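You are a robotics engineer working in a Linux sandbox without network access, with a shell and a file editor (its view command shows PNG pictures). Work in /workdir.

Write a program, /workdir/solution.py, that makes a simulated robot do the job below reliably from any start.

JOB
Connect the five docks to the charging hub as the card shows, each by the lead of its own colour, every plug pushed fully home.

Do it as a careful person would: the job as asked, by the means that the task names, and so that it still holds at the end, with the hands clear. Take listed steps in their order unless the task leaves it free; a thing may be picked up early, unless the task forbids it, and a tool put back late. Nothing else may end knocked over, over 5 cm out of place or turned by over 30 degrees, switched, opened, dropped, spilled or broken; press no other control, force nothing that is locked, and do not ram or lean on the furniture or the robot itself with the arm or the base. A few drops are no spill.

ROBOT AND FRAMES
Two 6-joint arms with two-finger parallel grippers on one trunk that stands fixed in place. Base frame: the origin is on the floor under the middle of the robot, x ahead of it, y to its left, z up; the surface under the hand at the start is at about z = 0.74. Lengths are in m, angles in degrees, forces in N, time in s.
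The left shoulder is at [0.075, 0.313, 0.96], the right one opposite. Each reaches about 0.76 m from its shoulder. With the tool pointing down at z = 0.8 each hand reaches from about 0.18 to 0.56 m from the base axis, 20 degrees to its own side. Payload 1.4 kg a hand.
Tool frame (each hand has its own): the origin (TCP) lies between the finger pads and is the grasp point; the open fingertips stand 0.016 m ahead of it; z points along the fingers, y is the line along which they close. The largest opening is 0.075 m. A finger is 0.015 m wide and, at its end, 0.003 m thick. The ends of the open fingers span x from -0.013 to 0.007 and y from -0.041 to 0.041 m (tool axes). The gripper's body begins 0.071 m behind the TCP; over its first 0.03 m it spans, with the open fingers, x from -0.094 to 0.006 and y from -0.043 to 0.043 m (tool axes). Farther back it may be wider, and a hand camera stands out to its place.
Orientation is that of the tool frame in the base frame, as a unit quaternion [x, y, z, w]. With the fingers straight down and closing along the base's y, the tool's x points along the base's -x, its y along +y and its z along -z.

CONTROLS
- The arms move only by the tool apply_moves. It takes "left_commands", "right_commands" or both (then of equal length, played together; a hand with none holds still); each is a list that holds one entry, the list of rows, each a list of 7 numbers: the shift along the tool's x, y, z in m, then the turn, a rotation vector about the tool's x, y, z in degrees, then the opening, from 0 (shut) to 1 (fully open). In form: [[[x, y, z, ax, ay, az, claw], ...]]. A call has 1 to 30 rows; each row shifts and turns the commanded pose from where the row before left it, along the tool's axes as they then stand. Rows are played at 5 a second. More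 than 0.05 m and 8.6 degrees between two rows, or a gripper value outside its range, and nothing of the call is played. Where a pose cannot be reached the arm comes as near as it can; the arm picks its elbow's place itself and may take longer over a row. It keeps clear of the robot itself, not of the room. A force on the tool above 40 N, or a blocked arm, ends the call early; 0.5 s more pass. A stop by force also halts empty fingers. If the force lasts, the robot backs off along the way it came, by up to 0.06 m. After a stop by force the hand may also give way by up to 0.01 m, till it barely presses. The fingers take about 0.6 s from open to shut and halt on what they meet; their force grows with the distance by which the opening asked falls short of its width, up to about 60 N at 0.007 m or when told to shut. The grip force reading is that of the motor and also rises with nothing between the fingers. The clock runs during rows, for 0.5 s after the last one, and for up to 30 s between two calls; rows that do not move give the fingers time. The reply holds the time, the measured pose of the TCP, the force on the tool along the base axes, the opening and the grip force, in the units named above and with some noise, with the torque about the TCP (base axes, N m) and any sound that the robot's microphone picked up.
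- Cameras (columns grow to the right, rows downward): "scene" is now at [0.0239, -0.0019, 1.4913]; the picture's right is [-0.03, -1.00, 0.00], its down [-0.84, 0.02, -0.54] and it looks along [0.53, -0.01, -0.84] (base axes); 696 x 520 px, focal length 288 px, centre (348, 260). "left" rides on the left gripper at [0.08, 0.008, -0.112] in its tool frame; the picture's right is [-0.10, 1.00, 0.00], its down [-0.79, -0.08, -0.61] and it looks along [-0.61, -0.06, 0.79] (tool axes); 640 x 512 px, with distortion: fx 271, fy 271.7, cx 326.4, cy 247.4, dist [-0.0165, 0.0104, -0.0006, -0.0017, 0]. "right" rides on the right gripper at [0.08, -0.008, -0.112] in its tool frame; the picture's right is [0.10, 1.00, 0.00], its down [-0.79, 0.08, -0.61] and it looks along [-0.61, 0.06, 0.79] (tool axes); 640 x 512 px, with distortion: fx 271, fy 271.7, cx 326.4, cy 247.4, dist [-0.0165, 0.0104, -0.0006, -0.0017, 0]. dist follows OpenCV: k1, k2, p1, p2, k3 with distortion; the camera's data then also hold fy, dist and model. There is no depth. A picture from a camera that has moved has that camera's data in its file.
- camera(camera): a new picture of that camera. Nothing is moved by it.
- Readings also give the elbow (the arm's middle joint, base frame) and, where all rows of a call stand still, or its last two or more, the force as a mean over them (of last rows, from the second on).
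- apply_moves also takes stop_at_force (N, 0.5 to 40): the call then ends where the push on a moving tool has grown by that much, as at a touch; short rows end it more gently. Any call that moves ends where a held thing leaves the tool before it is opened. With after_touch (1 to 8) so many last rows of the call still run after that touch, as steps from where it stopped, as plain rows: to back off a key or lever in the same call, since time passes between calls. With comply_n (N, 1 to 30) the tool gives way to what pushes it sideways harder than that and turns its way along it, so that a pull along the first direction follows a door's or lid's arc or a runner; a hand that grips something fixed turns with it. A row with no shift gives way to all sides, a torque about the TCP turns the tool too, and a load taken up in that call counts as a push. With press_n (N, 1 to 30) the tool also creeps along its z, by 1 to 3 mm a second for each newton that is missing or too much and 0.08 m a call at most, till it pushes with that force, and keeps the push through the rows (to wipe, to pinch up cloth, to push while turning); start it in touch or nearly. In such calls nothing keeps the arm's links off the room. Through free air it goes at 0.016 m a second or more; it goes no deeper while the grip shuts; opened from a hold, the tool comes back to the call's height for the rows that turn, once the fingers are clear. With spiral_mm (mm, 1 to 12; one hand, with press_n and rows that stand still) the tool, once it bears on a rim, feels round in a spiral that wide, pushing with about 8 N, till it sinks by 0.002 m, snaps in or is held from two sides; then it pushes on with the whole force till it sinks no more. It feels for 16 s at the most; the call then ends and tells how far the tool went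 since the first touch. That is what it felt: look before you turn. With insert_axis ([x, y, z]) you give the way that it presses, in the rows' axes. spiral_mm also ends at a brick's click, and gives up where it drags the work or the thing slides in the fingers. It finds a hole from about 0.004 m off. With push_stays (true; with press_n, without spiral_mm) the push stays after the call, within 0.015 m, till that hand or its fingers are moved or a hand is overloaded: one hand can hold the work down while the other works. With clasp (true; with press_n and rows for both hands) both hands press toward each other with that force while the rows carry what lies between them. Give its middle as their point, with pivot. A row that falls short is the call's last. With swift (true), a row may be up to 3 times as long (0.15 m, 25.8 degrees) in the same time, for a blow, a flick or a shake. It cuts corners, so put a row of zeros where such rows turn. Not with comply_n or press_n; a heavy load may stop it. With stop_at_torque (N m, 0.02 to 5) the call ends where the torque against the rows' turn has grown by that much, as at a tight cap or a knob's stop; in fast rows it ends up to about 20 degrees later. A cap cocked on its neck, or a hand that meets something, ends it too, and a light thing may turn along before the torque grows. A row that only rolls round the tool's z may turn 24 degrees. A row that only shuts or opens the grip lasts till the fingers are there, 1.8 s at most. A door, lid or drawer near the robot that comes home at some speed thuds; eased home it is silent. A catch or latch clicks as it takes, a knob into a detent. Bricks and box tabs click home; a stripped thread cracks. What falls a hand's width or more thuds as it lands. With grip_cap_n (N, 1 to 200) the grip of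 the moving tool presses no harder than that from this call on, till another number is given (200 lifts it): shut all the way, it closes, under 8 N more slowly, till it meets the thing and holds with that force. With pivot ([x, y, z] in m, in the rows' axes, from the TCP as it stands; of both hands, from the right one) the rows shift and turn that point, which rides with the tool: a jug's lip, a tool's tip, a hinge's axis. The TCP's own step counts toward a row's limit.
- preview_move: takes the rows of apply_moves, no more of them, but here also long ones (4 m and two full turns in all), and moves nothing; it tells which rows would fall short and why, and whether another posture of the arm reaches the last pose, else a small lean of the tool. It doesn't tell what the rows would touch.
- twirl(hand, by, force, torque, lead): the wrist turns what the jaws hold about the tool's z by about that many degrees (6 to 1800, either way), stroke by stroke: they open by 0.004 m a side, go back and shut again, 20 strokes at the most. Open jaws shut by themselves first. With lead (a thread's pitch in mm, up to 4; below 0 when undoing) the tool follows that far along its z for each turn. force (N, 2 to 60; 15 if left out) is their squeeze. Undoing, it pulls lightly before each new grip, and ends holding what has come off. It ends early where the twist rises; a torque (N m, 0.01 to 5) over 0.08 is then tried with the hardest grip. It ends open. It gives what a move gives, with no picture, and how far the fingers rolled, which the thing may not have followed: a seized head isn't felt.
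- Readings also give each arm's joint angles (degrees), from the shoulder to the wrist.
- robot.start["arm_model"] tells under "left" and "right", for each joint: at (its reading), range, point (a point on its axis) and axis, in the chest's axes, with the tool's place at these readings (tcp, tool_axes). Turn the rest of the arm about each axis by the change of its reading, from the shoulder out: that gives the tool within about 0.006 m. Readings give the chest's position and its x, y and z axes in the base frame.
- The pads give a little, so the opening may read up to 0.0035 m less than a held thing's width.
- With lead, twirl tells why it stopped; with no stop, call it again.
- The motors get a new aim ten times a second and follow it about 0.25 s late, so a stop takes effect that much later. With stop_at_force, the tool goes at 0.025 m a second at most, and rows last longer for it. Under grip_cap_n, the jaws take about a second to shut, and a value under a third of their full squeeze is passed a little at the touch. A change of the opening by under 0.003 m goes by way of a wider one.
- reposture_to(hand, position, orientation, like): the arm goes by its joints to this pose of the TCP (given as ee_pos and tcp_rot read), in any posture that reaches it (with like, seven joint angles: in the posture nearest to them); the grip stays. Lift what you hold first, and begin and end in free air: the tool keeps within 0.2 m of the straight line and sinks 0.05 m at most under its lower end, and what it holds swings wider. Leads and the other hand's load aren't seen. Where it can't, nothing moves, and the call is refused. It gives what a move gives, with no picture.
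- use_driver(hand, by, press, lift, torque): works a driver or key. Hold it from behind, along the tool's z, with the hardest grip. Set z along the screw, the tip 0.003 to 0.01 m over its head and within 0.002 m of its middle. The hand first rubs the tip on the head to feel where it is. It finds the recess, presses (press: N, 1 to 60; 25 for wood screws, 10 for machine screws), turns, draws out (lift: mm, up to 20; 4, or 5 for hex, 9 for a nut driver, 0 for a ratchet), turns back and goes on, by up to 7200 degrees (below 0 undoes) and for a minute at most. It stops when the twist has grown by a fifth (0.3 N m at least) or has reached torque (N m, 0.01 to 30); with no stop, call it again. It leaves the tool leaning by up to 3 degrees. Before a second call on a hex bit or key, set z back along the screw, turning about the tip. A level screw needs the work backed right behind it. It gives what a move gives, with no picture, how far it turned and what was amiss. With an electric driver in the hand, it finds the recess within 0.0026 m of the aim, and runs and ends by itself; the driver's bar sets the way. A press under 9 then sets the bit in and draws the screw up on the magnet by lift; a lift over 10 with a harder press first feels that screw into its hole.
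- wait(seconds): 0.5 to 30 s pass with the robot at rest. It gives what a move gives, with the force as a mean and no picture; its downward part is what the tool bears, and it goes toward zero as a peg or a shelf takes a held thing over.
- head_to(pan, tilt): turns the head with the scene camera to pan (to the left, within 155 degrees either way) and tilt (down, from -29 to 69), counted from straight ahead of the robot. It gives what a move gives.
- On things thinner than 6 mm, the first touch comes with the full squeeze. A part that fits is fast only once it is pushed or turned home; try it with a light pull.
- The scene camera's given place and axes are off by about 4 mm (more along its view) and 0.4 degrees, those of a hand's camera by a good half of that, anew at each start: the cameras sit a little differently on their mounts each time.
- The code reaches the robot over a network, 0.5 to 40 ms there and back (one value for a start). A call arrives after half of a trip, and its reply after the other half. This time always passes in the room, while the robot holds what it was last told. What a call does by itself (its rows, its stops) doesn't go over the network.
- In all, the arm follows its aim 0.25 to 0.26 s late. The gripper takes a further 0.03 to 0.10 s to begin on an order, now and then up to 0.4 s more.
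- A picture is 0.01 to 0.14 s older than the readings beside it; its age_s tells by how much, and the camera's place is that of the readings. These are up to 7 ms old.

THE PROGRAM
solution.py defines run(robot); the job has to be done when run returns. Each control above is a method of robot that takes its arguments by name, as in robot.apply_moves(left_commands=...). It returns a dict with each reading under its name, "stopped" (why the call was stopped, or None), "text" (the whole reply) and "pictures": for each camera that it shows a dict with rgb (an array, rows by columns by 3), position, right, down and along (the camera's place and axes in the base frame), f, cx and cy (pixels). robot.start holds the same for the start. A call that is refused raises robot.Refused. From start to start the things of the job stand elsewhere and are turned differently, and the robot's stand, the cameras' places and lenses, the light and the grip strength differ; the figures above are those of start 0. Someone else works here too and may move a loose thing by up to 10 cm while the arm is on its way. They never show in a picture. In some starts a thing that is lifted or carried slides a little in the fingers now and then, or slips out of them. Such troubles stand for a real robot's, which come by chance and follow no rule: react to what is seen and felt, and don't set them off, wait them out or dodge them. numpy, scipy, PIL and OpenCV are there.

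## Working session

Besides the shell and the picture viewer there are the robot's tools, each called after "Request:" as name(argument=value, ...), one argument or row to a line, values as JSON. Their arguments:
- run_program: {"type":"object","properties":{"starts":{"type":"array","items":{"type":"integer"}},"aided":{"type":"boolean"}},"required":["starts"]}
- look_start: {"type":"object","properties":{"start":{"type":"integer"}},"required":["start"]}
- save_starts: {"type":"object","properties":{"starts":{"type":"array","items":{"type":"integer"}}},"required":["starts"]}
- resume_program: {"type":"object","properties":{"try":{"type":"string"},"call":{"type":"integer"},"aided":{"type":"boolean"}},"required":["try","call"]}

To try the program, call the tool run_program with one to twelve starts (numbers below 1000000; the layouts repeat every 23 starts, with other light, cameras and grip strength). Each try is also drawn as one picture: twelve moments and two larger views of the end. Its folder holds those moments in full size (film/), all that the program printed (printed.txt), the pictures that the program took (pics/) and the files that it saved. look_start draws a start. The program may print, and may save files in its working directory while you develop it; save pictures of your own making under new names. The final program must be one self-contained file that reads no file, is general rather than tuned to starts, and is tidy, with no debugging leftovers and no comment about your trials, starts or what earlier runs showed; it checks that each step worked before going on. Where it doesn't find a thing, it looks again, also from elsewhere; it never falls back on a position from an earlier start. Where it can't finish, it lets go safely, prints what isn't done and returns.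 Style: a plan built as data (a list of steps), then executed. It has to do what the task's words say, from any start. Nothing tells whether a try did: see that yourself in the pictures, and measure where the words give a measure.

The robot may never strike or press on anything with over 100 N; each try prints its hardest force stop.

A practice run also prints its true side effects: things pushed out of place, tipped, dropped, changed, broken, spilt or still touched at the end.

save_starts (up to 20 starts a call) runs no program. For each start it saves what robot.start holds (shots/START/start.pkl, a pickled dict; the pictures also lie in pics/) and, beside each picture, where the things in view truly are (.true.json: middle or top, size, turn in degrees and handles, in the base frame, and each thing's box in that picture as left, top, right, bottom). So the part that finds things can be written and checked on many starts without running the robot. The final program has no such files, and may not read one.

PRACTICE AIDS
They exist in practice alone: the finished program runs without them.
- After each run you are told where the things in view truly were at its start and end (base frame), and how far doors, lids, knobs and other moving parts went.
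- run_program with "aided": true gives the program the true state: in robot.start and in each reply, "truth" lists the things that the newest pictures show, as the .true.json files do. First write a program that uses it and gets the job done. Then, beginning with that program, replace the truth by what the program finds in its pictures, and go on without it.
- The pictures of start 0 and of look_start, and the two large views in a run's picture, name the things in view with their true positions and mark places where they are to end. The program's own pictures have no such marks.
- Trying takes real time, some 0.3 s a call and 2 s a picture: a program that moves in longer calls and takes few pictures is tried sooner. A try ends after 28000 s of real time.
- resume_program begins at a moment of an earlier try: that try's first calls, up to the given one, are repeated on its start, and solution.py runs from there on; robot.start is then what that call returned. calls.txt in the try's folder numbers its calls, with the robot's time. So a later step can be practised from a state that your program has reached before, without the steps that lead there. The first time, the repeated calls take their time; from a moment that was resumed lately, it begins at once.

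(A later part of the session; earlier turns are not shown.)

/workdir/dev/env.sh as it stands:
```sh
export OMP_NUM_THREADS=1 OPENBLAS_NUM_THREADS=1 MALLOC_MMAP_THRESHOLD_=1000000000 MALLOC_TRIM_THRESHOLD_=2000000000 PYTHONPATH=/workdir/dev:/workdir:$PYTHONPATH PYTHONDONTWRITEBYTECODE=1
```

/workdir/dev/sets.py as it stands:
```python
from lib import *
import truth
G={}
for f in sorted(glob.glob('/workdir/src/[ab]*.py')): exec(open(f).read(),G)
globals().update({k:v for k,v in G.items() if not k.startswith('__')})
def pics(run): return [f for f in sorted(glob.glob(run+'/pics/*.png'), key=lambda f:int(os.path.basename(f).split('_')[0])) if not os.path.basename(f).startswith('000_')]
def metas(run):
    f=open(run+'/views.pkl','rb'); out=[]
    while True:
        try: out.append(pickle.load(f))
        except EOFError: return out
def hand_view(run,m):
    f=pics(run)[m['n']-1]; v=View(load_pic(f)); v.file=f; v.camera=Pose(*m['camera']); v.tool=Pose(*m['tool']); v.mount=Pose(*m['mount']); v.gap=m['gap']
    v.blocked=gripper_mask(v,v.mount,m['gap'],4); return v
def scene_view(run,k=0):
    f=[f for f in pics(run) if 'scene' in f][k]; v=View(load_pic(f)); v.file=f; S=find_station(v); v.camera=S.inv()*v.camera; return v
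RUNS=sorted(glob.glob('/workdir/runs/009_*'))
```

```bash
cd /workdir; cat src/d_plan.py
```

```text
# ---------------------------------------------------------------- choosing a grip

# purpose is "insert", "shift" (lay the plug down at the poses in way) or "drag" (pull the cable along them).
Hold = namedtuple("Hold", "cost arm pose opening purpose way")
NO_HOLD = Hold(np.inf, None, None, None, None, None)
FRONT_CORNER, REAR_CORNER = np.array([-0.013, 0, 0.016]), np.array([0.007, 0, 0.016])
HOVER = 0.035 * UP
TILTS = np.radians([20, 25, 30, 35, 40])


def grip_pose(point, heading, tilt, ahead, height):
    """The hand with its fingertips reaching that far ahead of the point, and down to that height."""
    axes = hand_axes(heading, tilt)
    place = point + about(2, heading)[..., 0] * np.asarray(ahead)[..., None] - apply(axes, FRONT_CORNER)
    place[..., 2] = height - apply(axes, REAR_CORNER)[..., 2]
    return Pose(place, axes)


def price(ease):
    return np.where(ease > 0, 2 * (1 - ease) ** 2, np.inf)


class Planner:
    """Finds the best grip for bringing one plug nearer to its socket."""

    def __init__(self, rig, colour, kind, socket):
        self.rig, self.table = rig, rig.table
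        self.colour, self.kind, self.socket = colour, kind, socket
        self.failed = []

    def choose(self):
        plug = self.table.plug(self.colour, self.kind)
        best = NO_HOLD
        for least, search in ((0, self.to_insert), (2.5, self.to_shift), (3.5, self.to_drag)):
            if best.cost > least and (plug or search == self.to_drag):
                for arm in self.rig.arms.values():
                    hold = search(arm, plug)
                    if hold.cost + least < best.cost:
                        best = hold._replace(cost=hold.cost + least)
        return best

    def anchor(self):
        """The lead's other plug, if that is seated."""
        return next((plug for (colour, _), plug in self.table.seated.items() if colour == self.colour), None)

    def grip_cost(self, arm, poses, widths, openings, clutter):
        """The cost of going down on these poses: reach, room, things under the fingers, earlier failures."""
        cost = price(np.minimum(arm.ease(poses, openings), arm.ease(poses.shifted(HOVER), openings)))
        along, share, side = combinations(np.linspace(-0.009, 0.009, 4), np.linspace(0, 1, 4), (-1, 1))
        across = side[:, None] * (widths / 2 + 0.004 + share[:, None] * (openings - widths) / 2)
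        under = poses(vectors(along[:, None], across, 0.016))
        cost = cost + 4 * sample(clutter, self.table.cell(under)).mean(0)
        for pose in self.failed:
            cost = cost + 1.5 * np.exp(-((pose.twist_to(poses) / np.repeat([0.02, 0.25], 3)) ** 2).sum(-1))
        apart = np.linalg.norm(arm.pose().twist_to(poses.shifted(HOVER)) * Chain.SCALE, axis=-1)
        return cost + 0.3 * np.minimum(apart / 0.04, 1) + 0.2 * (arm is not self.rig.active)

    def plug_grips(self, arm, plug, turns, tilts):
        """Grips on the plug, the hand turned from it by turns; with their openings, tilts and costs."""
        turn, tilt = combinations(turns, tilts)
        skew = np.abs(np.sin(turn))
        bottom = np.clip(plug.corners()[:, 2].mean() - np.abs(plug.pose.R[2]) @ plug.size / 2, 0, 0.006)
        poses = grip_pose(plug.pose.p, plug.pose.yaw + turn, tilt, np.full(len(turn), 0.007), bottom + 0.001)
        widths = plug.width + 0.7 * plug.size[0] * skew
        openings = widths + 0.013
        cost = self.grip_cost(arm, poses, widths, openings, self.table.clutter(but=plug))
        return poses, openings, tilt, cost + 4 * skew + np.abs(tilt - 0.47)

    def socket_cost(self, arm):
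        """For each tilt, the cost of this arm's pushing the plug home."""
        poses = grip_pose(self.socket.p, 0 * TILTS, TILTS, 0 * TILTS, SOCKET_Z - 0.005)
        return price(arm.ease(poses, 0.018, room=-1))

    def to_insert(self, arm, plug):
        at_socket = self.socket_cost(arm)
        if plug.on_side or np.isinf(at_socket).all():
            return NO_HOLD
        poses, openings, tilt, cost = self.plug_grips(arm, plug, np.radians(np.arange(-30, 31, 10)), TILTS)
        cost += at_socket[np.searchsorted(TILTS, tilt)]
        best = cost.argmin()
        return Hold(cost[best], arm, poses[best], openings[best], "insert", None)

    def to_shift(self, arm, plug):
        turns = np.radians(np.r_[-30:31:15, 150:211:15])
        poses, openings, _, costs = self.plug_grips(arm, plug, turns, np.radians([0, 10, 20, 30, 40]))
        if np.isinf(costs).all():
            return NO_HOLD
        spots, spot_cost = self.resting_places(plug)
        best = NO_HOLD
        for i in np.argsort(costs)[:5]:
            heading = np.arctan2(-poses[i].R[0, 1], poses[i].R[1, 1])
            heading += np.pi * (np.cos(heading - plug.pose.yaw) < 0)
            held = Pose(plug.pose.p, about(2, heading)).inv() * poses[i]
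            leans = [(roll, rise) for roll in (-1, 1) for rise in (0.008, 0.02)] if plug.on_side else [(0, 0.001)]
            for roll, rise in leans:
                ends = (spots * Pose(R=about(0, roll)) * held).shifted(rise * UP)
                cost = (costs[i] + spot_cost + 20 * rise
                        + price(np.minimum(arm.ease(ends, openings[i]), arm.ease(ends.shifted(HOVER), openings[i]))))
                if len(cost) and cost.min() < best.cost:
                    best = Hold(cost.min(), arm, poses[i], openings[i], "shift", [ends[cost.argmin()]])
        return best

    def resting_places(self, plug):
        """The best free places from which an arm could take the plug straight to its socket, with their costs."""
        x, y, heading = combinations((-0.13, -0.1, -0.07), np.arange(-0.45, 0.55, 0.025), np.radians(np.arange(-90, 91, 22.5)))
        places = vectors(x, y, plug.pose.p[2])
        cost = np.full(len(x), np.inf)
        for arm in self.rig.arms.values():
            at_socket = self.socket_cost(arm)
            if np.isfinite(at_socket).any():
                tilt = np.full(len(x), TILTS[(at_socket + np.abs(TILTS - 0.47)).argmin()])
                ease = np.min([arm.ease(grip_pose(places, heading + doubt, tilt, 0 * x + 0.007, 0.001), 0.032)
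                               for doubt in (-0.25, 0.25)], 0)
                cost = np.minimum(cost, price(ease) + at_socket.min())
        crowd = cv2.GaussianBlur(self.table.clutter(but=plug), (0, 0), 6)
        way = places - plug.pose.p
        length = np.linalg.norm(way, axis=1)
        trailing = (unit(way) * about(2, heading)[..., 0]).sum(1) * np.minimum(length / 0.15, 1)
        cost += 5 * sample(crowd, self.table.cell(places)) + length + 0.2 * np.abs(wrap(heading - plug.pose.yaw)) - 0.3 * trailing
        if self.anchor():
            cost[np.linalg.norm(places - self.anchor().pose.p, axis=1) > 0.4] = np.inf
        best = np.argsort(cost)[:min(120, np.isfinite(cost).sum())]
        return Pose(places, about(2, heading))[best], cost[best] + 0.2

    def cable_lengths(self, points, plug):
        """Roughly how much cable there is between each point and the wanted plug."""
        other = self.anchor() or next(iter(self.table.plugs[self.colour]), None)
        if not (plug or other):
            return np.zeros(len(points))
        nodes = np.vstack([(plug or other).pose(SLEEVE[1]), points])
        gaps = np.linalg.norm(nodes[:, None] - nodes, axis=-1)
        lengths = dijkstra(gaps * np.clip(gaps / 0.008, 1, 6) + 1e-6, indices=0)[1:]
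        return lengths if plug else lengths.max() - lengths

    def to_drag(self, arm, plug):
        points, headings = self.table.cable_points(self.colour)
        if len(points) < 3:
            return NO_HOLD
        lengths = self.cable_lengths(points, plug)
        free = np.ones(len(points), bool)
        for other in self.table.plugs[self.colour]:
            free &= np.linalg.norm(points - other.pose.p, axis=1) > 0.035
        if self.anchor():
            free &= np.linalg.norm(points - self.anchor().pose.p, axis=1) > 0.12
        if not free.any():
            return NO_HOLD
        i, turn, tilt = combinations(np.nonzero(free)[0], np.radians([-25, 0, 25, 155, 180, 205]), np.radians([15, 30, 42]))
        keep = np.abs(wrap(headings[i] + turn)) < 1.8
        i, turn, tilt = i[keep], turn[keep], tilt[keep]
        poses = grip_pose(points[i], headings[i] + turn, tilt, 0.02 * np.cos(tilt) - 0.004, -0.001)
        widths = np.full(len(i), 0.006)
        cost = self.grip_cost(arm, poses, widths, widths + 0.012, self.table.clutter())
        cost += 4 * lengths[i] + np.abs(np.sin(turn)) + 0.5 * np.abs(tilt - 0.4)
        for best in np.argsort(cost)[:min(20, np.isfinite(cost).sum())]:
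            steps = self.drag_steps(points[i[best]], (plug.pose.p if plug else points[lengths.argmin()]), lengths[i[best]])
            way = Pose(poses[best].p + steps, np.tile(poses[best].R, (len(steps), 1, 1)))
            for tilt in (None, 0.4, 0.1):
                if tilt:
                    way.R[-1] = hand_axes(0.5 * wrap(headings[i[best]] + turn[best]), tilt)
                    way.p[-1] = grip_pose(points[i[best]] + steps[-1], 0.0, tilt, 0.015, 0.003).p
                if arm.ease(way, 0.018).min() > 0:
                    return Hold(cost[best], arm, poses[best], 0.018, "drag", [way[k] for k in range(len(steps))])
        return NO_HOLD

    @staticmethod
    def drag_steps(point, end, length):
        """Shifts of a pinched point that bring the cable's end out beside the station and then to the front."""
        beside = end[0] > 0 or not -0.26 < end[1] < 0.34
        goal = np.array([-0.07, 0.43 if end[1] > 0 else -0.36, 0]) if beside else np.array([-0.11, end[1], 0])
        pull = (goal - end) * [1, 1, 0]
        pull += unit(pull) * 0.25 * length + unit((point - end) * [1, 1, 0]) * max(0.0, 0.07 - np.linalg.norm(pull))
        target = np.clip(point + pull, [-0.15, -0.49, 0], [0.3, 0.57, 1]) - point
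        if beside:
            target[1] = np.sign(end[1]) * max(np.sign(end[1]) * target[1], np.abs(goal[1]) - np.abs(point[1]))
        return np.array([target * [0.25, 0.8, 0] + 0.02 * UP, target * [1, 1, 0] + 0.004 * UP])
```

```bash
cd /workdir; cat src/e_job.py; cat dev/wrap.py
```

```text
# ---------------------------------------------------------------- the job

# From where each hand looks over the table: its place and tilt, and the middle of what it sees well.
LOOKOUTS = [("left", (-0.11, 0.37, 0.17), 0, (-0.1, 0.37)), ("left", (0.04, 0.47, 0.16), 22, (0.13, 0.42)),
            ("left", (-0.11, 0.14, 0.17), 0, (-0.1, 0.14)), ("right", (-0.11, -0.3, 0.17), 0, (-0.1, -0.3)),
            ("right", (0.04, -0.4, 0.16), 22, (0.13, -0.35)), ("right", (-0.11, -0.07, 0.17), 0, (-0.1, -0.07))]
# Sideways and upward offsets for successive tries at a socket.
NUDGES = np.array([(0, 0), (0, 0), (0, -0.0015), (0, 0.0015), (0.0015, 0), (-0.0015, 0)])


class Job:
    def __init__(self, robot):
        self.rig = Rig(robot)
        self.table = self.ports = None

    def socket(self, colour, kind):
        return Pose([0, PORT_Y[self.ports[colour]] if kind == "hub" else DOCK_Y[colour], SOCKET_Z])

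    # Getting to know the scene

    def park(self, side):
        self.rig.arms[side].park()
        self.rig.active = None

    def find_scene(self):
        for pan, tilt in ((0, 58), (-10, 50), (10, 64), (0, 45)):
            self.rig.call("head_to", pan=pan, tilt=tilt)
            view = View(self.rig.call("camera", camera="scene")["pictures"]["scene"])
            station = find_station(view)
            if station:
                view.camera = station.inv() * view.camera
                card = Card(view)
                if card.match > 0.45:
                    card.read(view)
                    self.rig.calibration = Calibration(station)
                    self.rig.table = self.table = Table(card)
                    return
        raise Setback("the charging station and its card were not found")

    def use(self, arm):
        """Clear the other arm away."""
        if self.rig.active not in (None, arm):
            self.rig.active.park()
        self.rig.active = arm
        return arm

    def calibrate(self, side):
        arm = self.use(self.rig.arms[side])
        mount = None
        for y in (0.06, 0.12, 0.0, 0.18):
            arm.travel(Pose([-0.12, 0.02 + arm.sign * y, 0.05], hand_axes(0, np.radians(20))), 0.075)
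            if not mount:
                mount = fit_fingertips(View(self.rig.call("camera", camera=side)["pictures"][side]), arm.mount)
                arm.mount = mount or arm.mount
            if arm.look().fixed and mount:
                return
        raise Setback(f"the {side} hand's camera could not be calibrated")

    def look_over(self, lookout, colours=COLOURS):
        side, place, tilt, _ = lookout
        arm = self.use(self.rig.arms[side])
        arm.travel(Pose(place, hand_axes(0, np.radians(tilt))), 0)
        view = arm.look()
        self.table.take_in(view, colours)
        if not self.table.card.ports():
            self.table.card.read(view)
        LOG("seen", self.table.show())
        return view

    def read_card(self):
        card = self.table.card
        for y in (0.0, 0.08, -0.08, 0.16):
            if card.ports():
                break
            arm = self.use(self.rig.arms["right" if card.place[1] + y < 0.15 else "left"])
            arm.travel(Pose([-0.08, card.place[1] + y - 0.03, 0.2], hand_axes(0, np.radians(25))), 0)
            card.read(arm.look())
        self.ports = card.ports()
        if not self.ports:
            raise Setback("the card could not be read")

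    # Connecting one plug

    def connect(self, colour, kind, tries=6):
        planner = Planner(self.rig, colour, kind, self.socket(colour, kind))
        for _ in range(tries):
            if (colour, kind) in self.table.seated or (colour, planner.kind) in self.table.seated:
                return
            hold = None
            try:
                hold = self.approach(planner)
                LOG("hold", colour, kind, hold.purpose, hold.arm.side, "cost %.1f" % hold.cost, hold.pose.p, "tilt %.0f" % np.degrees(np.arccos(-hold.pose.R[2, 2])), "heading %.0f" % np.degrees(np.arctan2(-hold.pose.R[0, 1], hold.pose.R[1, 1])), [w.p for w in hold.way or []])
                self.take(hold, planner)
                {"insert": self.insert, "shift": self.shift, "drag": self.drag}[hold.purpose](hold, planner)
            except Setback as setback:
                print(f"{colour} {kind} plug: {setback}")
                if hold:
                    planner.failed.append(hold.pose)
                self.let_go()

    def search(self, planner, near):
        """Look for the plug from one place after another, beginning near where it is thought to be."""
        side = self.rig.active and self.rig.active.side
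        for lookout in sorted(LOOKOUTS, key=lambda out: np.linalg.norm(out[3] - near[:2]) + 0.1 * (out[0] != side)):
            self.look_over(lookout, [planner.colour])
            if self.table.plug(planner.colour, planner.kind):
                return

    def approach(self, planner):
        """Hover over the best grip, looking and choosing anew until the choice stands."""
        colour, kind = planner.colour, planner.kind
        searched = False
        for _ in range(6):
            plug = self.table.plug(colour, kind)
            hold = planner.choose() if plug or searched else NO_HOLD
            if not searched and hold.purpose in (None, "drag"):
                self.search(planner, plug.pose.p if plug else self.table.last_seen[colour])
                hold, searched = planner.choose(), True
            if not hold.purpose:
                break
            arm = self.use(hold.arm)
            hover = hold.pose.shifted(HOVER)
            arm.travel(hover, hold.opening, lift=0.07)
            self.table.take_in(arm.look(), [colour])
            LOG("hover", hold.purpose, self.table.show(colour))
            if plug and not self.table.plug(colour, kind):
                self.table.last_seen[colour], searched = plug.pose.p, False
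                continue
            hold = planner.choose()
            if hold.arm is arm and np.linalg.norm(hover.twist_to(hold.pose.shifted(HOVER)) * Chain.SCALE) < 0.035:
                return hold
        raise Setback("no grip on it was found")

    def take(self, hold, planner):
        """Go down, close the fingers and check what they hold."""
        arm, plug = hold.arm, self.table.plug(planner.colour, planner.kind)
        arm.go(hold.pose.shifted(0.022 * UP), hold.pose, opening=hold.opening, step=0.012)
        off = hold.pose.local(arm.pose().p)
        if abs(off[1]) > 0.0025 or np.linalg.norm(off) > 0.0035:
            LOG("   again", off * 1000)
            arm.go(hold.pose.shifted(0.014 * UP), hold.pose, step=0.012)
        if arm.pose().p[2] > hold.pose.p[2] + 0.007:
            raise Setback("the fingers landed on something")
        arm.grip(0, 4)
        LOG("took", "gap %.1f" % (arm.gap * 1000), (arm.pose().p - hold.pose.p) * 1000)
        self.table.last_seen[planner.colour] = hold.pose.p
        if hold.purpose == "drag":
            if arm.gap < 0.0012:
                raise Setback("the fingers missed the cable")
            return
        tool = arm.pose()
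        side = tool.R[:, 1] * np.sign(tool.R[:, 1] @ np.cross(UP, plug.pose.R[:, 0]))
        ahead = unit(np.cross(side, UP))
        arm.held = plug.placed(tool.inv() * Pose(plug.pose.p, np.c_[ahead, side, np.cross(ahead, side)]))
        arm.held.pose.p[1] = 0
        if hold.purpose == "shift":
            if arm.gap < 0.008:
                raise Setback("the fingers missed it")
            return
        kinds = [kind for kind, size in PLUG_SIZE.items() if abs(arm.gap + 0.0005 - size[1]) < 0.0011]
        if not kinds or (planner.colour, kinds[0]) in self.table.seated:
            raise Setback(f"the fingers closed to {arm.gap * 1000:.1f} mm, which is not its width")
        arm.held.kind = kinds[0]

    def check_hold(self, arm):
        """Look where the plug sits in the fingers."""
        if abs(arm.gap + 0.0005 - arm.held.size[1]) > 0.0015:
            raise Setback("it slipped from the fingers")
        view = arm.look()
        guess = view.tool * arm.held.pose
        modes = np.diag([0.003, 0.0006, 0.002, 0.015, 0.08, 0.015]) @ np.kron(np.eye(2), guess.R.T)
        ignore = dock_mask(view, arm.held.colour)
        seen = max((arm.held.placed(guess * Pose([slid, 0, 0])).refined(view, modes.T @ modes, (6, 3, 2), ignore)
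                    for slid in (0, -0.005, 0.005)), key=lambda plug: plug.fit)
        LOG("held", "fit %.2f" % seen.fit, guess.local(seen.pose.p) * 1000, np.degrees(rotvec(guess.R.T @ seen.pose.R)), "front %.1f" % (seen.pose.local(view.tool(FRONT_CORNER))[0] * 1000), "rear z %.1f" % (seen.pose.local(view.tool(REAR_CORNER))[2] * 1000))
        if seen.fit < 0.35:
            raise Setback("it is not seen in the fingers")
        arm.held.pose = view.tool.inv() * seen.pose
        front, rear = seen.pose.local(view.tool(np.array([FRONT_CORNER, REAR_CORNER])))
        if not (-0.001 < front[0] < 0.012 and rear[2] < 0.002):
            raise Setback("it sits badly in the fingers")

    def insert(self, hold, planner):
        arm, plug = hold.arm, hold.arm.held
        socket = self.socket(plug.colour, plug.kind)
        self.table.forget(plug.colour)
        arm.go(hold.pose.shifted(0.02 * UP))
        self.check_hold(arm)

        def at(depth, sideways=0.0, up=0.0):
            """The hand's pose with the tongue's tip that deep in the socket."""
            return socket.shifted([depth - plug.tongue - plug.size[0] / 2, sideways, up]) * plug.pose.inv()

        arm.travel(at(-0.06, up=0.025), step=0.025, lift=0.065)
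        for nudge in NUDGES:
            arm.go(at(-0.06, up=0.004))
            self.check_hold(arm)
            arm.go(at(-0.025, *nudge), at(-0.007, *nudge), step=0.012)
            arm.look()
            for _ in range(3):
                off = at(-0.007, *nudge).p - arm.pose().p
                LOG("front", off * 1000)
                if np.linalg.norm(off[1:]) < 0.0012:
                    break
                arm.go(at(-0.02, *nudge), at(-0.007, *nudge), step=0.008)
            if self.push(arm, at, nudge):
                break
            arm.go(at(-0.012, *nudge), step=0.008)
        else:
            raise Setback("it did not go into its socket")
        arm.grip(plug.size[1] + 0.008)
        arm.held = None
        self.table.seated[plug.colour, plug.kind] = plug.placed(socket.shifted([-plug.size[0] / 2, 0, 0]))
        arm.go(arm.pose().shifted([-0.006, 0, 0.025]), step=0.01)
        arm.travel(Pose([-0.11, socket.p[1], 0.17], hand_axes(0, 0)), before=[arm.pose().shifted([-0.03, 0, 0.03])])
        arm.grip(0, 2)
        self.table.take_in(arm.look(), COLOURS)
        LOG("SEATED", plug.colour, plug.kind, self.table.show())

    def push(self, arm, at, nudge):
        """Push harder step by step until the plug snaps home, then ease off."""
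        plug = arm.held
        self.rig.heard = ""
        arm.go(at(0.002, *nudge), step=0.004)

        def press(force):
            depth = arm.pose().p[0] - at(0).p[0]
            q = arm.solve(at(min(depth + 0.003, plug.tongue + 0.002), *nudge), arm.q)[0]
            tool, jac, _ = arm.chain.forward(q)
            push = self.rig.calibration.base.R[0] * force
            arm.follow([q], load=jac.T @ np.r_[push, np.cross(tool.R @ plug.pose.p, push)] + 1e-9, rest=2)
            return arm.pose().p - at(0, *nudge).p

        for force in (3, 6, 9, 12, 15, 18, 21):
            tip = press(force)
            LOG("   push", force, tip * 1000, self.rig.heard)
            if "snap" in self.rig.heard or np.linalg.norm(tip[1:]) > 0.007 or tip[0] > plug.tongue + 0.004 + 0.0005 * force:
                break
        for share in (0.5, 0):
            tip = press(force * share)
        LOG("   ease", tip * 1000, self.rig.heard)
        return self.rig.heard.rfind("snap") > self.rig.heard.rfind("pop")

    def shift(self, hold, planner):
        arm, end = hold.arm, hold.way[0]
        self.table.forget(planner.colour)
        self.table.last_seen[planner.colour] = end.p
        arm.travel(end.shifted(HOVER), step=0.025, lift=0.06)
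        arm.go(end, step=0.012)
        self.release(arm, hold.opening)

    def drag(self, hold, planner):
        arm, end = hold.arm, hold.way[-1]
        self.table.forget(planner.colour)
        self.table.last_seen[planner.colour] = (end.p + hold.pose.p * 0.4) / 1.4
        arm.go(hold.pose.shifted(0.015 * UP), *hold.way[:-1], end.shifted(0.016 * UP), end, step=0.02)
        LOG("dragged", "gap %.1f" % (arm.gap * 1000))
        self.release(arm, hold.opening)

    @staticmethod
    def release(arm, opening):
        arm.grip(opening)
        arm.held = None
        arm.go(arm.pose().shifted(HOVER), step=0.012)

    def let_go(self):
        """Lay down whatever the hand holds, clear of the station, and lift the hand."""
        arm = self.rig.active
        if arm is None:
            return
        tool = arm.pose()
        if arm.held and arm.gap > 0.008 and tool.p[2] > 0.028:
            self.table.forget(arm.held.colour)
            back = min(-0.1 - tool.p[0], 0) if -0.27 < tool.p[1] < 0.35 else 0
            sink = max(0.003 - tool(REAR_CORNER)[2], 0.001 - (tool * arm.held.pose)(arm.held.placed(Pose()).corners())[:, 2].min())
            arm.go(tool.shifted([back, 0, 0]), tool.shifted([back, 0, sink]), step=0.012)
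        if arm.held:
            self.table.last_seen[arm.held.colour] = arm.pose().p
        if arm.pose().p[2] < 0.07:
            self.release(arm, max(arm.opening, arm.gap + 0.01) if arm.opening == 0 else arm.opening)
        arm.held = None

    def nearness(self, colour):
        return min((plug.pose.p[0] for plug in self.table.plugs[colour]), default=1)


def run(robot):
    job = Job(robot)
    preparation = [(job.park, "left"), (job.park, "right"), (job.find_scene,),
                   (job.calibrate, "right"), (job.look_over, LOOKOUTS[4]), (job.look_over, LOOKOUTS[3]),
                   (job.calibrate, "left"), (job.look_over, LOOKOUTS[1]), (job.look_over, LOOKOUTS[0]),
                   (job.read_card,)]
    for step, *arguments in preparation:
        step(*arguments)
    plan = [(job.connect, colour, kind) for colour in sorted(COLOURS, key=job.nearness) for kind in ("dock", "hub")]
    for step, *arguments in plan * 2:
        step(*arguments)
    for side in ("left", "right"):
        job.park(side)
    job.rig.call("camera", camera="scene")
    print("seated", len(job.table.seated))

import pickle as _pickle, time as _time, traceback as _tb
_LOGF = open("log.txt", "w")
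_CALLS = []
np.set_printoptions(linewidth=220, suppress=True, precision=4)

def LOG(*a):
    print("[%d]" % len(_CALLS), *a, file=_LOGF, flush=True)

class _Rec:
    def __init__(s, robot):
        s._r = robot; s.start = robot.start; s.Refused = robot.Refused
        s._f = open("calls.pkl", "wb"); _pickle.dump(robot.start, s._f)
    def __getattr__(s, name):
        def f(**kw):
            r = getattr(s._r, name)(**kw)
            c = dict(r); c["pictures"] = {k: {a: b for a, b in p.items() if a != "rgb"} for k, p in r.get("pictures", {}).items()}
            _CALLS.append(name); _pickle.dump((name, kw, c), s._f); s._f.flush()
            extra = [l for l in r["text"].split("\n") if not l.startswith(("left_", "right_", "chest", "head pan", "clock", "taken", "left joints", "right joints", "stops so far", "heard", "stopped in"))]
            if r.get("stopped") or extra: LOG("   !!", name, (r.get("stopped") or "")[:70], [e[:110] for e in extra])
            for l in r["text"].split("\n"):
                if l.startswith("heard") and "snap" not in l: LOG("   ", l)
            if "truth" in r and r["truth"]: s.truth = {t["name"]: t for t in r["truth"]}
            return r
        return f

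_run = run
def run(robot):
    t = _time.time(); c = _time.process_time()
    try:
        _run(_Rec(robot))
    except Exception:
        LOG(_tb.format_exc()); print("CRASH", _tb.format_exc()[-400:])
    LOG("real %.0f cpu %.0f" % (_time.time() - t, _time.process_time() - c))

_VIEWS = open("views.pkl", "wb")
_look = Arm.look
def _look2(self):
    v = _look(self)
    _pickle.dump(dict(call=len(_CALLS), n=sum(c == "camera" for c in _CALLS), side=self.side, camera=(v.camera.p, v.camera.R), tool=(v.tool.p, v.tool.R), mount=(self.mount.p, self.mount.R), gap=self.gap, fixed=v.fixed), _VIEWS); _VIEWS.flush()
    return v
Arm.look = _look2

def _show(self, only=None):
    return " ".join("%s%s%s%.0f(%.0f,%.0f,z%.0f,a%.0f)" % (c[0], p.kind[0], "S" * bool(p.on_side), p.fit * 100, *(p.pose.p * 1000), np.degrees(p.pose.yaw)) for c, ps in self.plugs.items() for p in ps if only in (None, c))
Table.show = _show
_print = print
def print(*a, **k):
    if not k: LOG("PRINT", *a)
    if k or not str(a[0]).split(":")[0].endswith("plug"): _print(*a, **k)
```

View /workdir/start0/pics/000_scene.png

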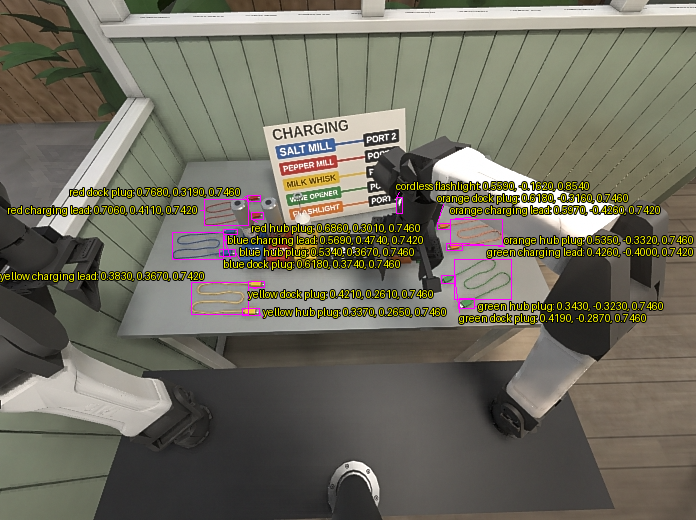

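```bash
cd /workdir; ls runs; ls runs/010*; cat dev/show.py dev/truth.py dev/pushes.py dev/lib.py dev/aims.py; nproc; free -g
```

```text
003_start10
004_start10
005_start10
005_start21
005_start8
006_start10
007_start10
007_start33
008_start10
009_start46
009_start47
009_start48
009_start50
009_start53
009_start54
009_start58
009_start60
009_start63
009_start64
009_start66
009_start68
010_start102
010_start104
010_start92
010_start99
runs/010_start102:
calls.pkl
calls.txt
film
film.png
log.txt
pics
printed.txt
solution.py
views.pkl

runs/010_start104:
calls.pkl
calls.txt
film
film.png
log.txt
pics
printed.txt
solution.py
views.pkl

runs/010_start92:
calls.pkl
calls.txt
film
film.png
log.txt
pics
printed.txt
solution.py
views.pkl

runs/010_start99:
calls.pkl
calls.txt
film
film.png
log.txt
pics
printed.txt
solution.py
views.pkl
# show.py scale cols crop run:call ... (nearest picture at or before the call; scene pics with s)
from lib import load_calls
C={}
import sys,glob,os,cv2,numpy as np
sc,cols,crop=float(sys.argv[1]),int(sys.argv[2]),sys.argv[3]; ims=[]
for a in sys.argv[4:]:
    if ':' in a: r,a=a.split(':'); run=sorted(glob.glob(f'/workdir/runs/*_start{r}'))[-1] if '_' not in r else glob.glob(f'/workdir/runs/{r}*')[0]
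    if a.startswith('f'): f=sorted(glob.glob(run+'/film/*.png'))[int(a[1:])]
    else:
        P=[f for n,f in sorted((int(os.path.basename(f).split('_')[0]),f) for f in glob.glob(run+'/pics/*.png')) if n]
        if run not in C: C[run]=[i+1 for i,c in enumerate(load_calls(run)[1]) if c[2].get('pictures')]
        k=max(i for i,n in enumerate(C[run]) if n<=int(a)); f=P[k]; a=str(C[run][k])
    im=cv2.imread(f)
    if 'scene' not in f and 'film' not in f: im=im[::-1,::-1]
    if crop!='-': x0,y0,x1,y1=map(int,crop.split(',')); im=im[y0:y1,x0:x1]
    im=np.ascontiguousarray(cv2.resize(im,None,fx=sc,fy=sc,interpolation=cv2.INTER_CUBIC if sc>1 else cv2.INTER_AREA))
    cv2.putText(im,run.split('start')[1]+':'+a+' '+os.path.basename(f)[:-4].split('_')[1],(3,14),0,0.5,(255,0,255),1); ims.append(im)
h=max(i.shape[0] for i in ims); w=max(i.shape[1] for i in ims)
ims=[cv2.copyMakeBorder(i,0,h-i.shape[0],0,w-i.shape[1],0) for i in ims]
while len(ims)%cols: ims.append(np.zeros_like(ims[0]))
cv2.imwrite('/workdir/dev/v.png',np.vstack([np.hstack(ims[i:i+cols]) for i in range(0,len(ims),cols)]))
import json, glob, numpy as np
def things(n):
    out={}
    for f in sorted(glob.glob(f'/workdir/shots/{n%23}/pics/*.true.json')):
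        for t in json.load(open(f))['things']: out[t['name']]=t
    return out
def origin(n):
    T=things(n); ys={'cordless salt mill':0.302,'cordless pepper mill':0.222,'cordless milk whisk':0.142,'cordless flashlight':-0.142,'cordless wine opener':-0.222}
    for k,t in T.items():
        for kk,y in ys.items():
            if k.split()[-2:]==kk.split()[-2:]: return np.array([t['centre'][0]-0.079,t['centre'][1]-y,0.74])
TONG={'blue':0.0065,'red':0.0065,'orange':0.0065,'yellow':0.0105,'green':0.0105}
def plugs(n):
    o=origin(n); out={}
    for k,t in things(n).items():
        if k.endswith('plug'):
            c,kind,_=k.split(); yaw=np.radians(t['yaw']+90); f=np.array([np.cos(yaw),np.sin(yaw),0])
            out[c,kind]=(np.array(t['centre'])-o-f*(0.0095 if kind=='hub' else TONG[c])/2,(yaw+np.pi)%(2*np.pi)-np.pi)
    return out
if __name__=='__main__':
    for n in range(23):
        o=origin(n); P=plugs(n); s=f'{n:2d} o{o[0]:.2f},{o[1]:+.2f} '
        for c in ('yellow','blue','red','green','orange'):
            s+=f'|{c[0]}'
            for k in('hub','dock'):
                if (c,k) in P:
                    p,y=P[c,k]; sh=np.array([0.075,0.313 if c in('yellow','blue','red') else -0.313]); r=np.linalg.norm((p+o)[:2]-sh)
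                    s+=f' {p[0]*100:3.0f},{p[1]*100:3.0f}'+(f' a{np.degrees(y):4.0f}' if k=='hub' else '')+f' r{r*100:.0f}'
                else: s+='     -     '
        print(s)
import sys,re,numpy as np
def nums(l): return [float(x) for x in re.findall(r'-?\d+\.?\d*',l[l.index('[',2):l.index(']',l.index('[',2))])]
for r in sys.argv[1:]:
    print(r); cur=''; what=''
    for l in open(r+'/log.txt'):
        w=l.split()
        if len(w)<2: continue
        if w[1]=='hold': what=f'{w[2][0]}{w[3][0]} {w[5][0]} t{l.split("tilt ")[1].split()[0]}'
        if w[1]=='held': held=f'f{w[3]} fr{l.split("front ")[1].split()[0]} rz{w[-1]}'
        if w[1]=='front': fr='(%.1f,%.1f)'%tuple(nums(l)[1:]); cur=''
        if 'blocked' in l: cur+=' B'
        if w[1]=='push': n=nums(l); cur+=f' {w[2]}:{n[0]:.0f}'+(f'({n[1]:.0f},{n[2]:.0f})' if max(abs(n[1]),abs(n[2]))>3.5 else '')+('S' if 'snap' in l else '')
        if w[1]=='ease': n=nums(l); print(' ',w[0],what,held,fr,cur,f'| {n[0]:.0f},{n[1]:.0f},{n[2]:.0f}','POP' if 'pop' in l else '')
        elif 'pop' in l: print('  pop at',w[0])
import pickle, numpy as np, json, cv2
np.set_printoptions(linewidth=220, suppress=True, precision=4)
def load_calls(run):
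    f=open(run+'/calls.pkl','rb'); start=pickle.load(f); out=[]
    while True:
        try: out.append(pickle.load(f))
        except EOFError: break
    return start,out
def load_pic(path):
    d=json.load(open(path[:-4]+'.json')); d['rgb']=cv2.imread(path)[...,::-1].copy(); return d

import glob, os
class Replay:
    """Returns the recorded replies in order, whatever is asked."""
    class Refused(Exception): pass
    class End(BaseException): pass
    def __init__(s, run, upto=None):
        s.start, s.calls = load_calls(run); s.i = 0; s.upto = upto
        s.files = [f for f in sorted(glob.glob(run+'/pics/*.png'), key=lambda f:int(os.path.basename(f).split('_')[0])) if not os.path.basename(f).startswith('000_')]
        s.k = 0; s.last_file = None
        if 'truth' in s.start: s.truth = {t['name']: t for t in s.start['truth']}
    def __getattr__(s, name):
        if name.startswith('_') or name == 'truth': raise AttributeError(name)
        def f(**kw):
            if s.i >= len(s.calls) or (s.upto and s.i >= s.upto): raise Replay.End()
            n, _, r = s.calls[s.i]; s.i += 1
            if n != name: print('replay differs at', s.i, n, name); raise Replay.End()
            r = dict(r); r['pictures'] = {k: dict(p) for k, p in r['pictures'].items()}
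            for k, p in r['pictures'].items():
                s.last_file = s.files[s.k]; s.k += 1
                p['rgb'] = cv2.imread(s.last_file)[..., ::-1].copy()
            if r.get('truth'): s.truth = {t['name']: t for t in r['truth']}
            return r
        return f
from sets import *
def aims(run):
    start,calls=load_calls(run)
    rd=lambda r,s: Pose(r[s+'_ee_pos'],Rotation.from_quat(r[s+'_tcp_rot']).as_matrix())
    aim={s:rd(start,s) for s in('left','right')}; last=start; out=[]
    for i,(n,kw,r) in enumerate(calls):
        if n=='apply_moves':
            s='left' if 'left_commands' in kw else 'right'; rows=kw[s+'_commands'][0]
            for w in rows: aim[s]=aim[s]*Pose(w[:3],rot(np.radians(w[3:6])))
            out.append((i+1,s,len(rows),aim[s],rd(last,s),rd(r,s),r))
        if n=='reposture_to': aim[kw['hand']]=Pose(kw['position'],Rotation.from_quat(kw['orientation']).as_matrix())
        if 'left_ee_pos' in r: last=r
    return out
if __name__=='__main__':
    import sys
    for i,s,n,a,b,c,r in aims(sys.argv[1]):
        if int(sys.argv[2])<=i<=int(sys.argv[3]):
            t=c.twist_to(a); print(i,s[0],n,'at',c.p.round(4),'aim-at',(t[:3]*1000).round(0),np.degrees(t[3:]).round(1),'F',r[s+'_contact_force'],'q',np.round(r[s+'_joint angles']).astype(int)[JOINTS],'gap %.1f'%(r[s+'_finger_gap']*1000),(r['stopped'] or '')[:50])
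2
               total        used        free      shared  buff/cache   available
Mem:               3           0           3           0           0           3
Swap:              0           0           0
```

View /workdir/runs/010_start104/film.png

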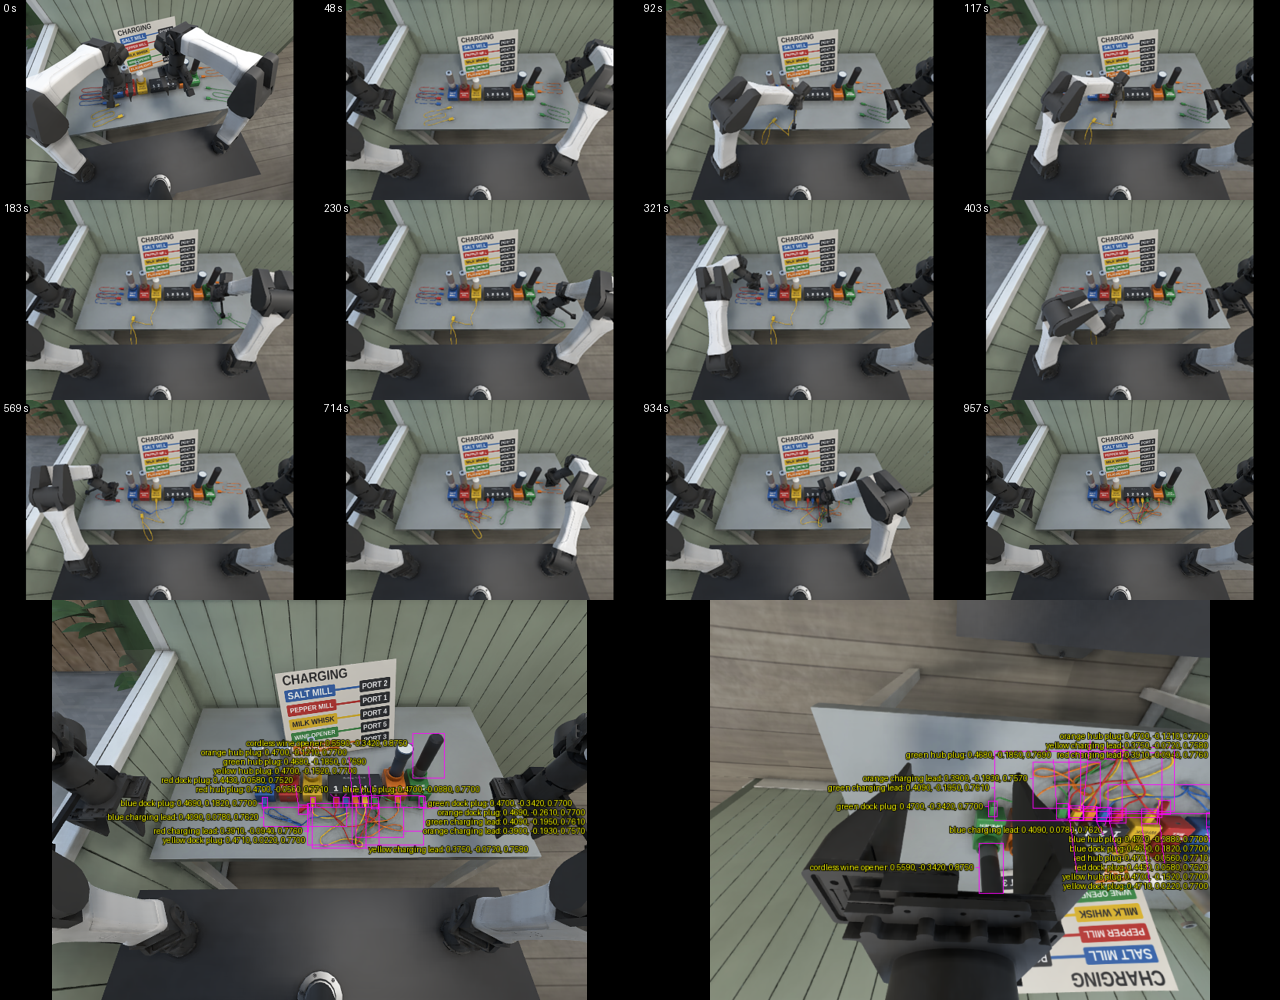

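```bash
cd /workdir; . dev/env.sh; python dev/truth.py; python dev/pushes.py runs/010_start104 runs/010_start102; tail -2 runs/010_*/log.txt; wc -l runs/010*/calls.txt
```

```text
 0 o0.48,-0.02 |y -14, 29 a -92 r27  -6, 29 r35|b   5, 39 a -86 r46  14, 40 r55|r  21, 33 a -78 r61  29, 34 r69|g -13,-31 a 115 r27  -6,-27 r35|o   6,-32 a 101 r46  14,-30 r54
 1 o0.48,-0.07 |y -16, 30 a -92 r26  -8, 30 r34|b -12, 30 a -95 r30  -3, 30 r38|r  14, 40 a -76 r54  22, 42 r63|g  -8,-35 a  93 r34   0,-35 r42|o  15,-27 a  55 r55  22,-32 r63
 2 o0.53,-0.12 |y -15, 40 a -84 r31  -6, 41 r39|b  -2, 37 a -92 r44   6, 37 r52|r  17, 28 a -94 r65     -     |g -14,-30 a 110 r33  -6,-27 r40|o   5,-38 a 113 r54  13,-35 r61
 3 o0.48,-0.07 |y -17, 39 a -88 r23  -9, 39 r32|b  -3, 41 a-105 r38   5, 39 r46|r     -       19, 35 r60|g -15,-31 a  67 r27  -7,-34 r35|o   7,-32 a  61 r48  14,-36 r56
 4 o0.48,-0.07 |y -11, 33 a -81 r30  -3, 34 r38|b -15, 27 a -68 r28  -7, 30 r34|r  21, 37 a -81 r62  30, 38 r70|g -12,-32 a 100 r30  -4,-31 r38|o   7,-34 a  84 r48  15,-34 r57
 5 o0.48,-0.07 |y -16, 24 a-102 r28  -8, 22 r36|b  -3, 44 a-104 r38   5, 42 r46|r     -          -     |g  -9,-32 a 121 r32  -2,-28 r39|o   7,-35 a  80 r49  15,-38 r57
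 6 o0.48,-0.07 |y -15, 35 a -79 r25  -7, 36 r33|b  -4, 42 a -87 r37   4, 42 r45|r  11, 42 a -78 r52  20, 44 r60|g -13,-23 a  62 r28  -5,-27 r35|o  -3,-32 a  70 r38   5,-35 r46
 7 o0.48,-0.07 |y -17, 29 a -75 r25  -9, 31 r33|b  -4, 42 a -59 r37   4, 46 r45|r   8, 39 a -98 r49  16, 38 r57|g -14,-25 a 114 r27  -6,-22 r35|o  -2,-33 a  95 r40   7,-32 r48
 8 o0.48,-0.07 |y -10, 38 a -90 r31  -1, 39 r39|b -15, 28 a -78 r28  -7, 30 r35|r  17, 40 a -82 r57     -     |g -13,-26 a  72 r28  -5,-29 r36|o  19,-19 a  74 r60  27,-21 r68
 9 o0.48,-0.12 |y -16, 36 a-102 r25  -8, 34 r34|b  -3, 39 a -92 r38   5, 38 r46|r  13, 41 a -72 r54  21, 44 r62|g -15,-21 a  52 r26  -8,-26 r33|o   9,-33 a  84 r51  17,-33 r59
10 o0.48,-0.07 |y -12, 37 a -80 r28  -4, 38 r36|b -12, 28 a -84 r30  -3, 29 r38|r  16, 43 a -98 r57  25, 42 r65|g  -9,-37 a 124 r34  -2,-33 r40|o   4,-34 a 113 r46  12,-31 r53
11 o0.48,-0.12 |y -15, 31 a -92 r28  -7, 31 r36|b -11, 35 a -88 r31  -3, 36 r39|r  11, 39 a -89 r52  20, 39 r60|g -14,-22 a 126 r27  -7,-17 r34|o   3,-36 a  93 r47  12,-36 r55
12 o0.48,-0.12 |y -14, 30 a -76 r30  -5, 32 r37|b  -3, 40 a -96 r38   6, 39 r47|r   2, 40 a -96 r43  10, 39 r51|g -11,-28 a  70 r31  -3,-31 r39|o   7,-31 a  86 r49  16,-32 r57
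13 o0.48,-0.07 |y -15, 41 a-107 r26  -7, 38 r34|b -11, 27 a -79 r31  -3, 29 r39|r  13, 37 a-112 r53     -     |g -14,-26 a  79 r27  -6,-28 r35|o   3,-31 a  86 r44  11,-31 r52
14 o0.48,-0.07 |y -14, 33 a -65 r27  -7, 36 r34|b -16, 27 a -84 r27  -8, 28 r35|r  16, 37 a -92 r57  25, 36 r65|g -16,-27 a  81 r25  -7,-28 r33|o     -          -     
15 o0.48,-0.02 |y -17, 30 a-101 r24  -8, 29 r33|b  -4, 41 a -94 r37   4, 41 r46|r  16, 38 a-100 r56  24, 37 r64|g -12,-22 a  55 r29  -5,-27 r35|o  12,-33 a 101 r53     -     
16 o0.48,-0.07 |y -15, 26 a-105 r28  -7, 24 r36|b  -4, 43 a -95 r36   4, 42 r45|r  12, 41 a -81 r52  20, 42 r61|g -15,-25 a  65 r26  -7,-29 r34|o   5,-31 a  87 r46  13,-31 r54
17 o0.48,-0.12 |y -17, 40 a-101 r24  -8, 38 r33|b -16, 29 a -96 r29  -7, 29 r36|r  11, 38 a-120 r52     -     |g  -7,-36 a  87 r37   1,-36 r45|o   3,-30 a  77 r45  11,-32 r53
18 o0.48,-0.17 |y -11, 27 a-121 r37  -4, 22 r45|b  -3, 40 a -98 r38   5, 39 r46|r  13, 40 a -89 r55  22, 40 r63|g  -8,-28 a  79 r35   0,-30 r44|o   7,-36 a 105 r52  15,-34 r59
19 o0.48,-0.07 |y  -9, 41 a-107 r31  -1, 39 r39|b  -4, 45 a-104 r37   4, 43 r45|r  14, 42 a-113 r55  22, 39 r62|g -11,-27 a  57 r29  -4,-32 r37|o   6,-34 a  75 r48  15,-36 r56
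20 o0.48,+0.03 |y -15, 31 a -93 r26  -6, 31 r34|b  -5, 42 a -87 r38   4, 42 r46|r   9, 42 a -94 r51  17, 42 r59|g -16,-28 a  62 r26  -8,-31 r32|o  16,-21 a 108 r59  25,-18 r67
21 o0.48,-0.07 |y  -9, 39 a-118 r32  -1, 35 r39|b  -3, 44 a -94 r38   5, 43 r46|r  11, 45 a-103 r52  19, 43 r60|g -14,-26 a 112 r27  -6,-23 r35|o   9,-31 a  98 r50  17,-30 r58
22 o0.48,+0.03 |y -16, 27 a-103 r24  -8, 25 r32|b  -5, 41 a -99 r38   3, 40 r46|r  21, 28 a -83 r61     -     |g -14,-21 a 104 r30  -6,-19 r38|o  -2,-31 a  84 r39   6,-32 r47
runs/010_start104
  [43] yd l t30 f0.81 fr1.7 rz-1.4 (0.8,-0.3)  3:8 6:9 9:11 12:12 15:13 B 18:7 B 21:16S | 14,-3,-3 
  [79] gd r t30 f0.71 fr5.6 rz-3.1 (1.0,-0.2)  3:8 6:11 9:12 B 12:14S | 13,-1,-1 
  [135] gh r t40 f0.66 fr4.0 rz-0.4 (0.2,0.5)  3:4 6:7 9:8 12:11 B 15:8 B 18:8 B 21:8 | 8,1,0 
  [150] gh r t40 f0.67 fr4.5 rz-0.5 (-1.2,0.2)  3:4 6:6 9:8 12:10 15:12 B 18:8S | 7,1,0 
  [214] bd l t30 f0.71 fr9.0 rz-2.1 (0.7,-0.7)  3:3 6:4 9:7 12:11S | 8,-1,-0 
  [237] bh l t25 f0.79 fr7.3 rz-0.3 (4.7,-8.8)  3:6(-6,10) | 5,-2,2 
  [249] bh l t25 f0.78 fr7.2 rz-0.1 (4.1,-6.5)  3:6(-6,9) | 6,-4,3 
  [269] bh l t25 f0.80 fr7.6 rz-0.6 (4.2,-7.1)  3:5(-3,5) 6:6(-1,5) 9:8(-1,6) 12:9(-1,6) 15:10(0,6) 18:11(1,6) B 21:4(-3,4) B | 5,0,1 
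  [288] bh l t25 f0.79 fr7.6 rz-1.0 (0.0,-3.7)  3:4 6:6 9:7 12:8(4,2) 15:9(5,2) 18:10(5,2) B 21:12S | 10,-3,-2 
  [335] rd l t30 f0.84 fr2.3 rz1.0 (-0.3,-0.8)  3:5 6:7 9:8 12:8 B 15:4 B 18:4 B 21:10S | 9,-3,-0 
  [360] rh l t25 f0.83 fr5.4 rz-2.5 (-0.1,-0.6)  3:6 6:9 9:11 12:13 15:17S | 11,-2,1 
  [431] od r t30 f0.65 fr2.0 rz-5.2 (0.7,1.8)  3:5 6:7 9:9 B 12:7 B 15:9S | 9,2,1 
  [456] oh r t25 f0.73 fr7.5 rz-1.7 (-0.1,-0.1)  3:6 6:8 9:10 B 12:11S | 10,1,1 
  [482] yh r t35 f0.66 fr5.2 rz-2.0 (-1.1,1.2)  3:1 6:4 9:7 12:12S | 8,-0,0 
  pop at [485]
runs/010_start102
  [52] yd l t30 f0.90 fr1.3 rz-4.6 (-0.2,0.0)  3:7 6:9 9:11 12:16S | 12,-1,-0 
  [85] yh l t25 f0.38 fr0.3 rz-6.5 (-0.4,1.0)  3:-2 6:-1 9:1 12:3 15:4 B 18:-3 B 21:-3 | -2,-0,2 
  [104] yh l t25 f0.39 fr1.9 rz-8.4 (0.6,0.5)  3:-4 6:-2 9:-1 12:0 15:2 18:3 B 21:-6 B | -5,-1,-3 
  [133] yh r t25 f0.81 fr5.6 rz-3.5 (-1.1,0.1)  3:5 6:7 9:10 12:14S | 10,0,0 
  [178] bd l t30 f0.73 fr5.4 rz-2.4 (0.1,0.8)  3:4 6:6 9:8 B 12:6 B 15:6 B 18:9S | 9,-1,-1 
  [212] bh l t25 f0.63 fr-0.7 rz-3.7 (0.2,0.0)  3:5 6:7 9:10 12:15S | 10,-0,0 
  [250] gd r t30 f0.72 fr2.6 rz-0.1 (-0.3,0.2)  3:7 6:10 9:12 B 12:10 B 15:14S | 14,1,-1 
  [284] gh r t25 f0.67 fr5.4 rz-3.6 (0.2,-0.3)  3:5 6:7 9:9 12:14S | 10,1,1 
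  [326] od r t30 f0.74 fr1.3 rz0.8 (-0.2,0.1)  3:5 6:7 9:9 B 12:7 B 15:10S | 9,3,-1 
  [349] oh r t25 f0.76 fr5.2 rz-2.8 (-0.4,0.6)  3:4 6:7 9:9 12:14S | 10,1,1 
  641 runs/010_start102/calls.txt
  490 runs/010_start104/calls.txt
  672 runs/010_start92/calls.txt
 1081 runs/010_start99/calls.txt
 2884 totaltail: option used in invalid context -- 2
```

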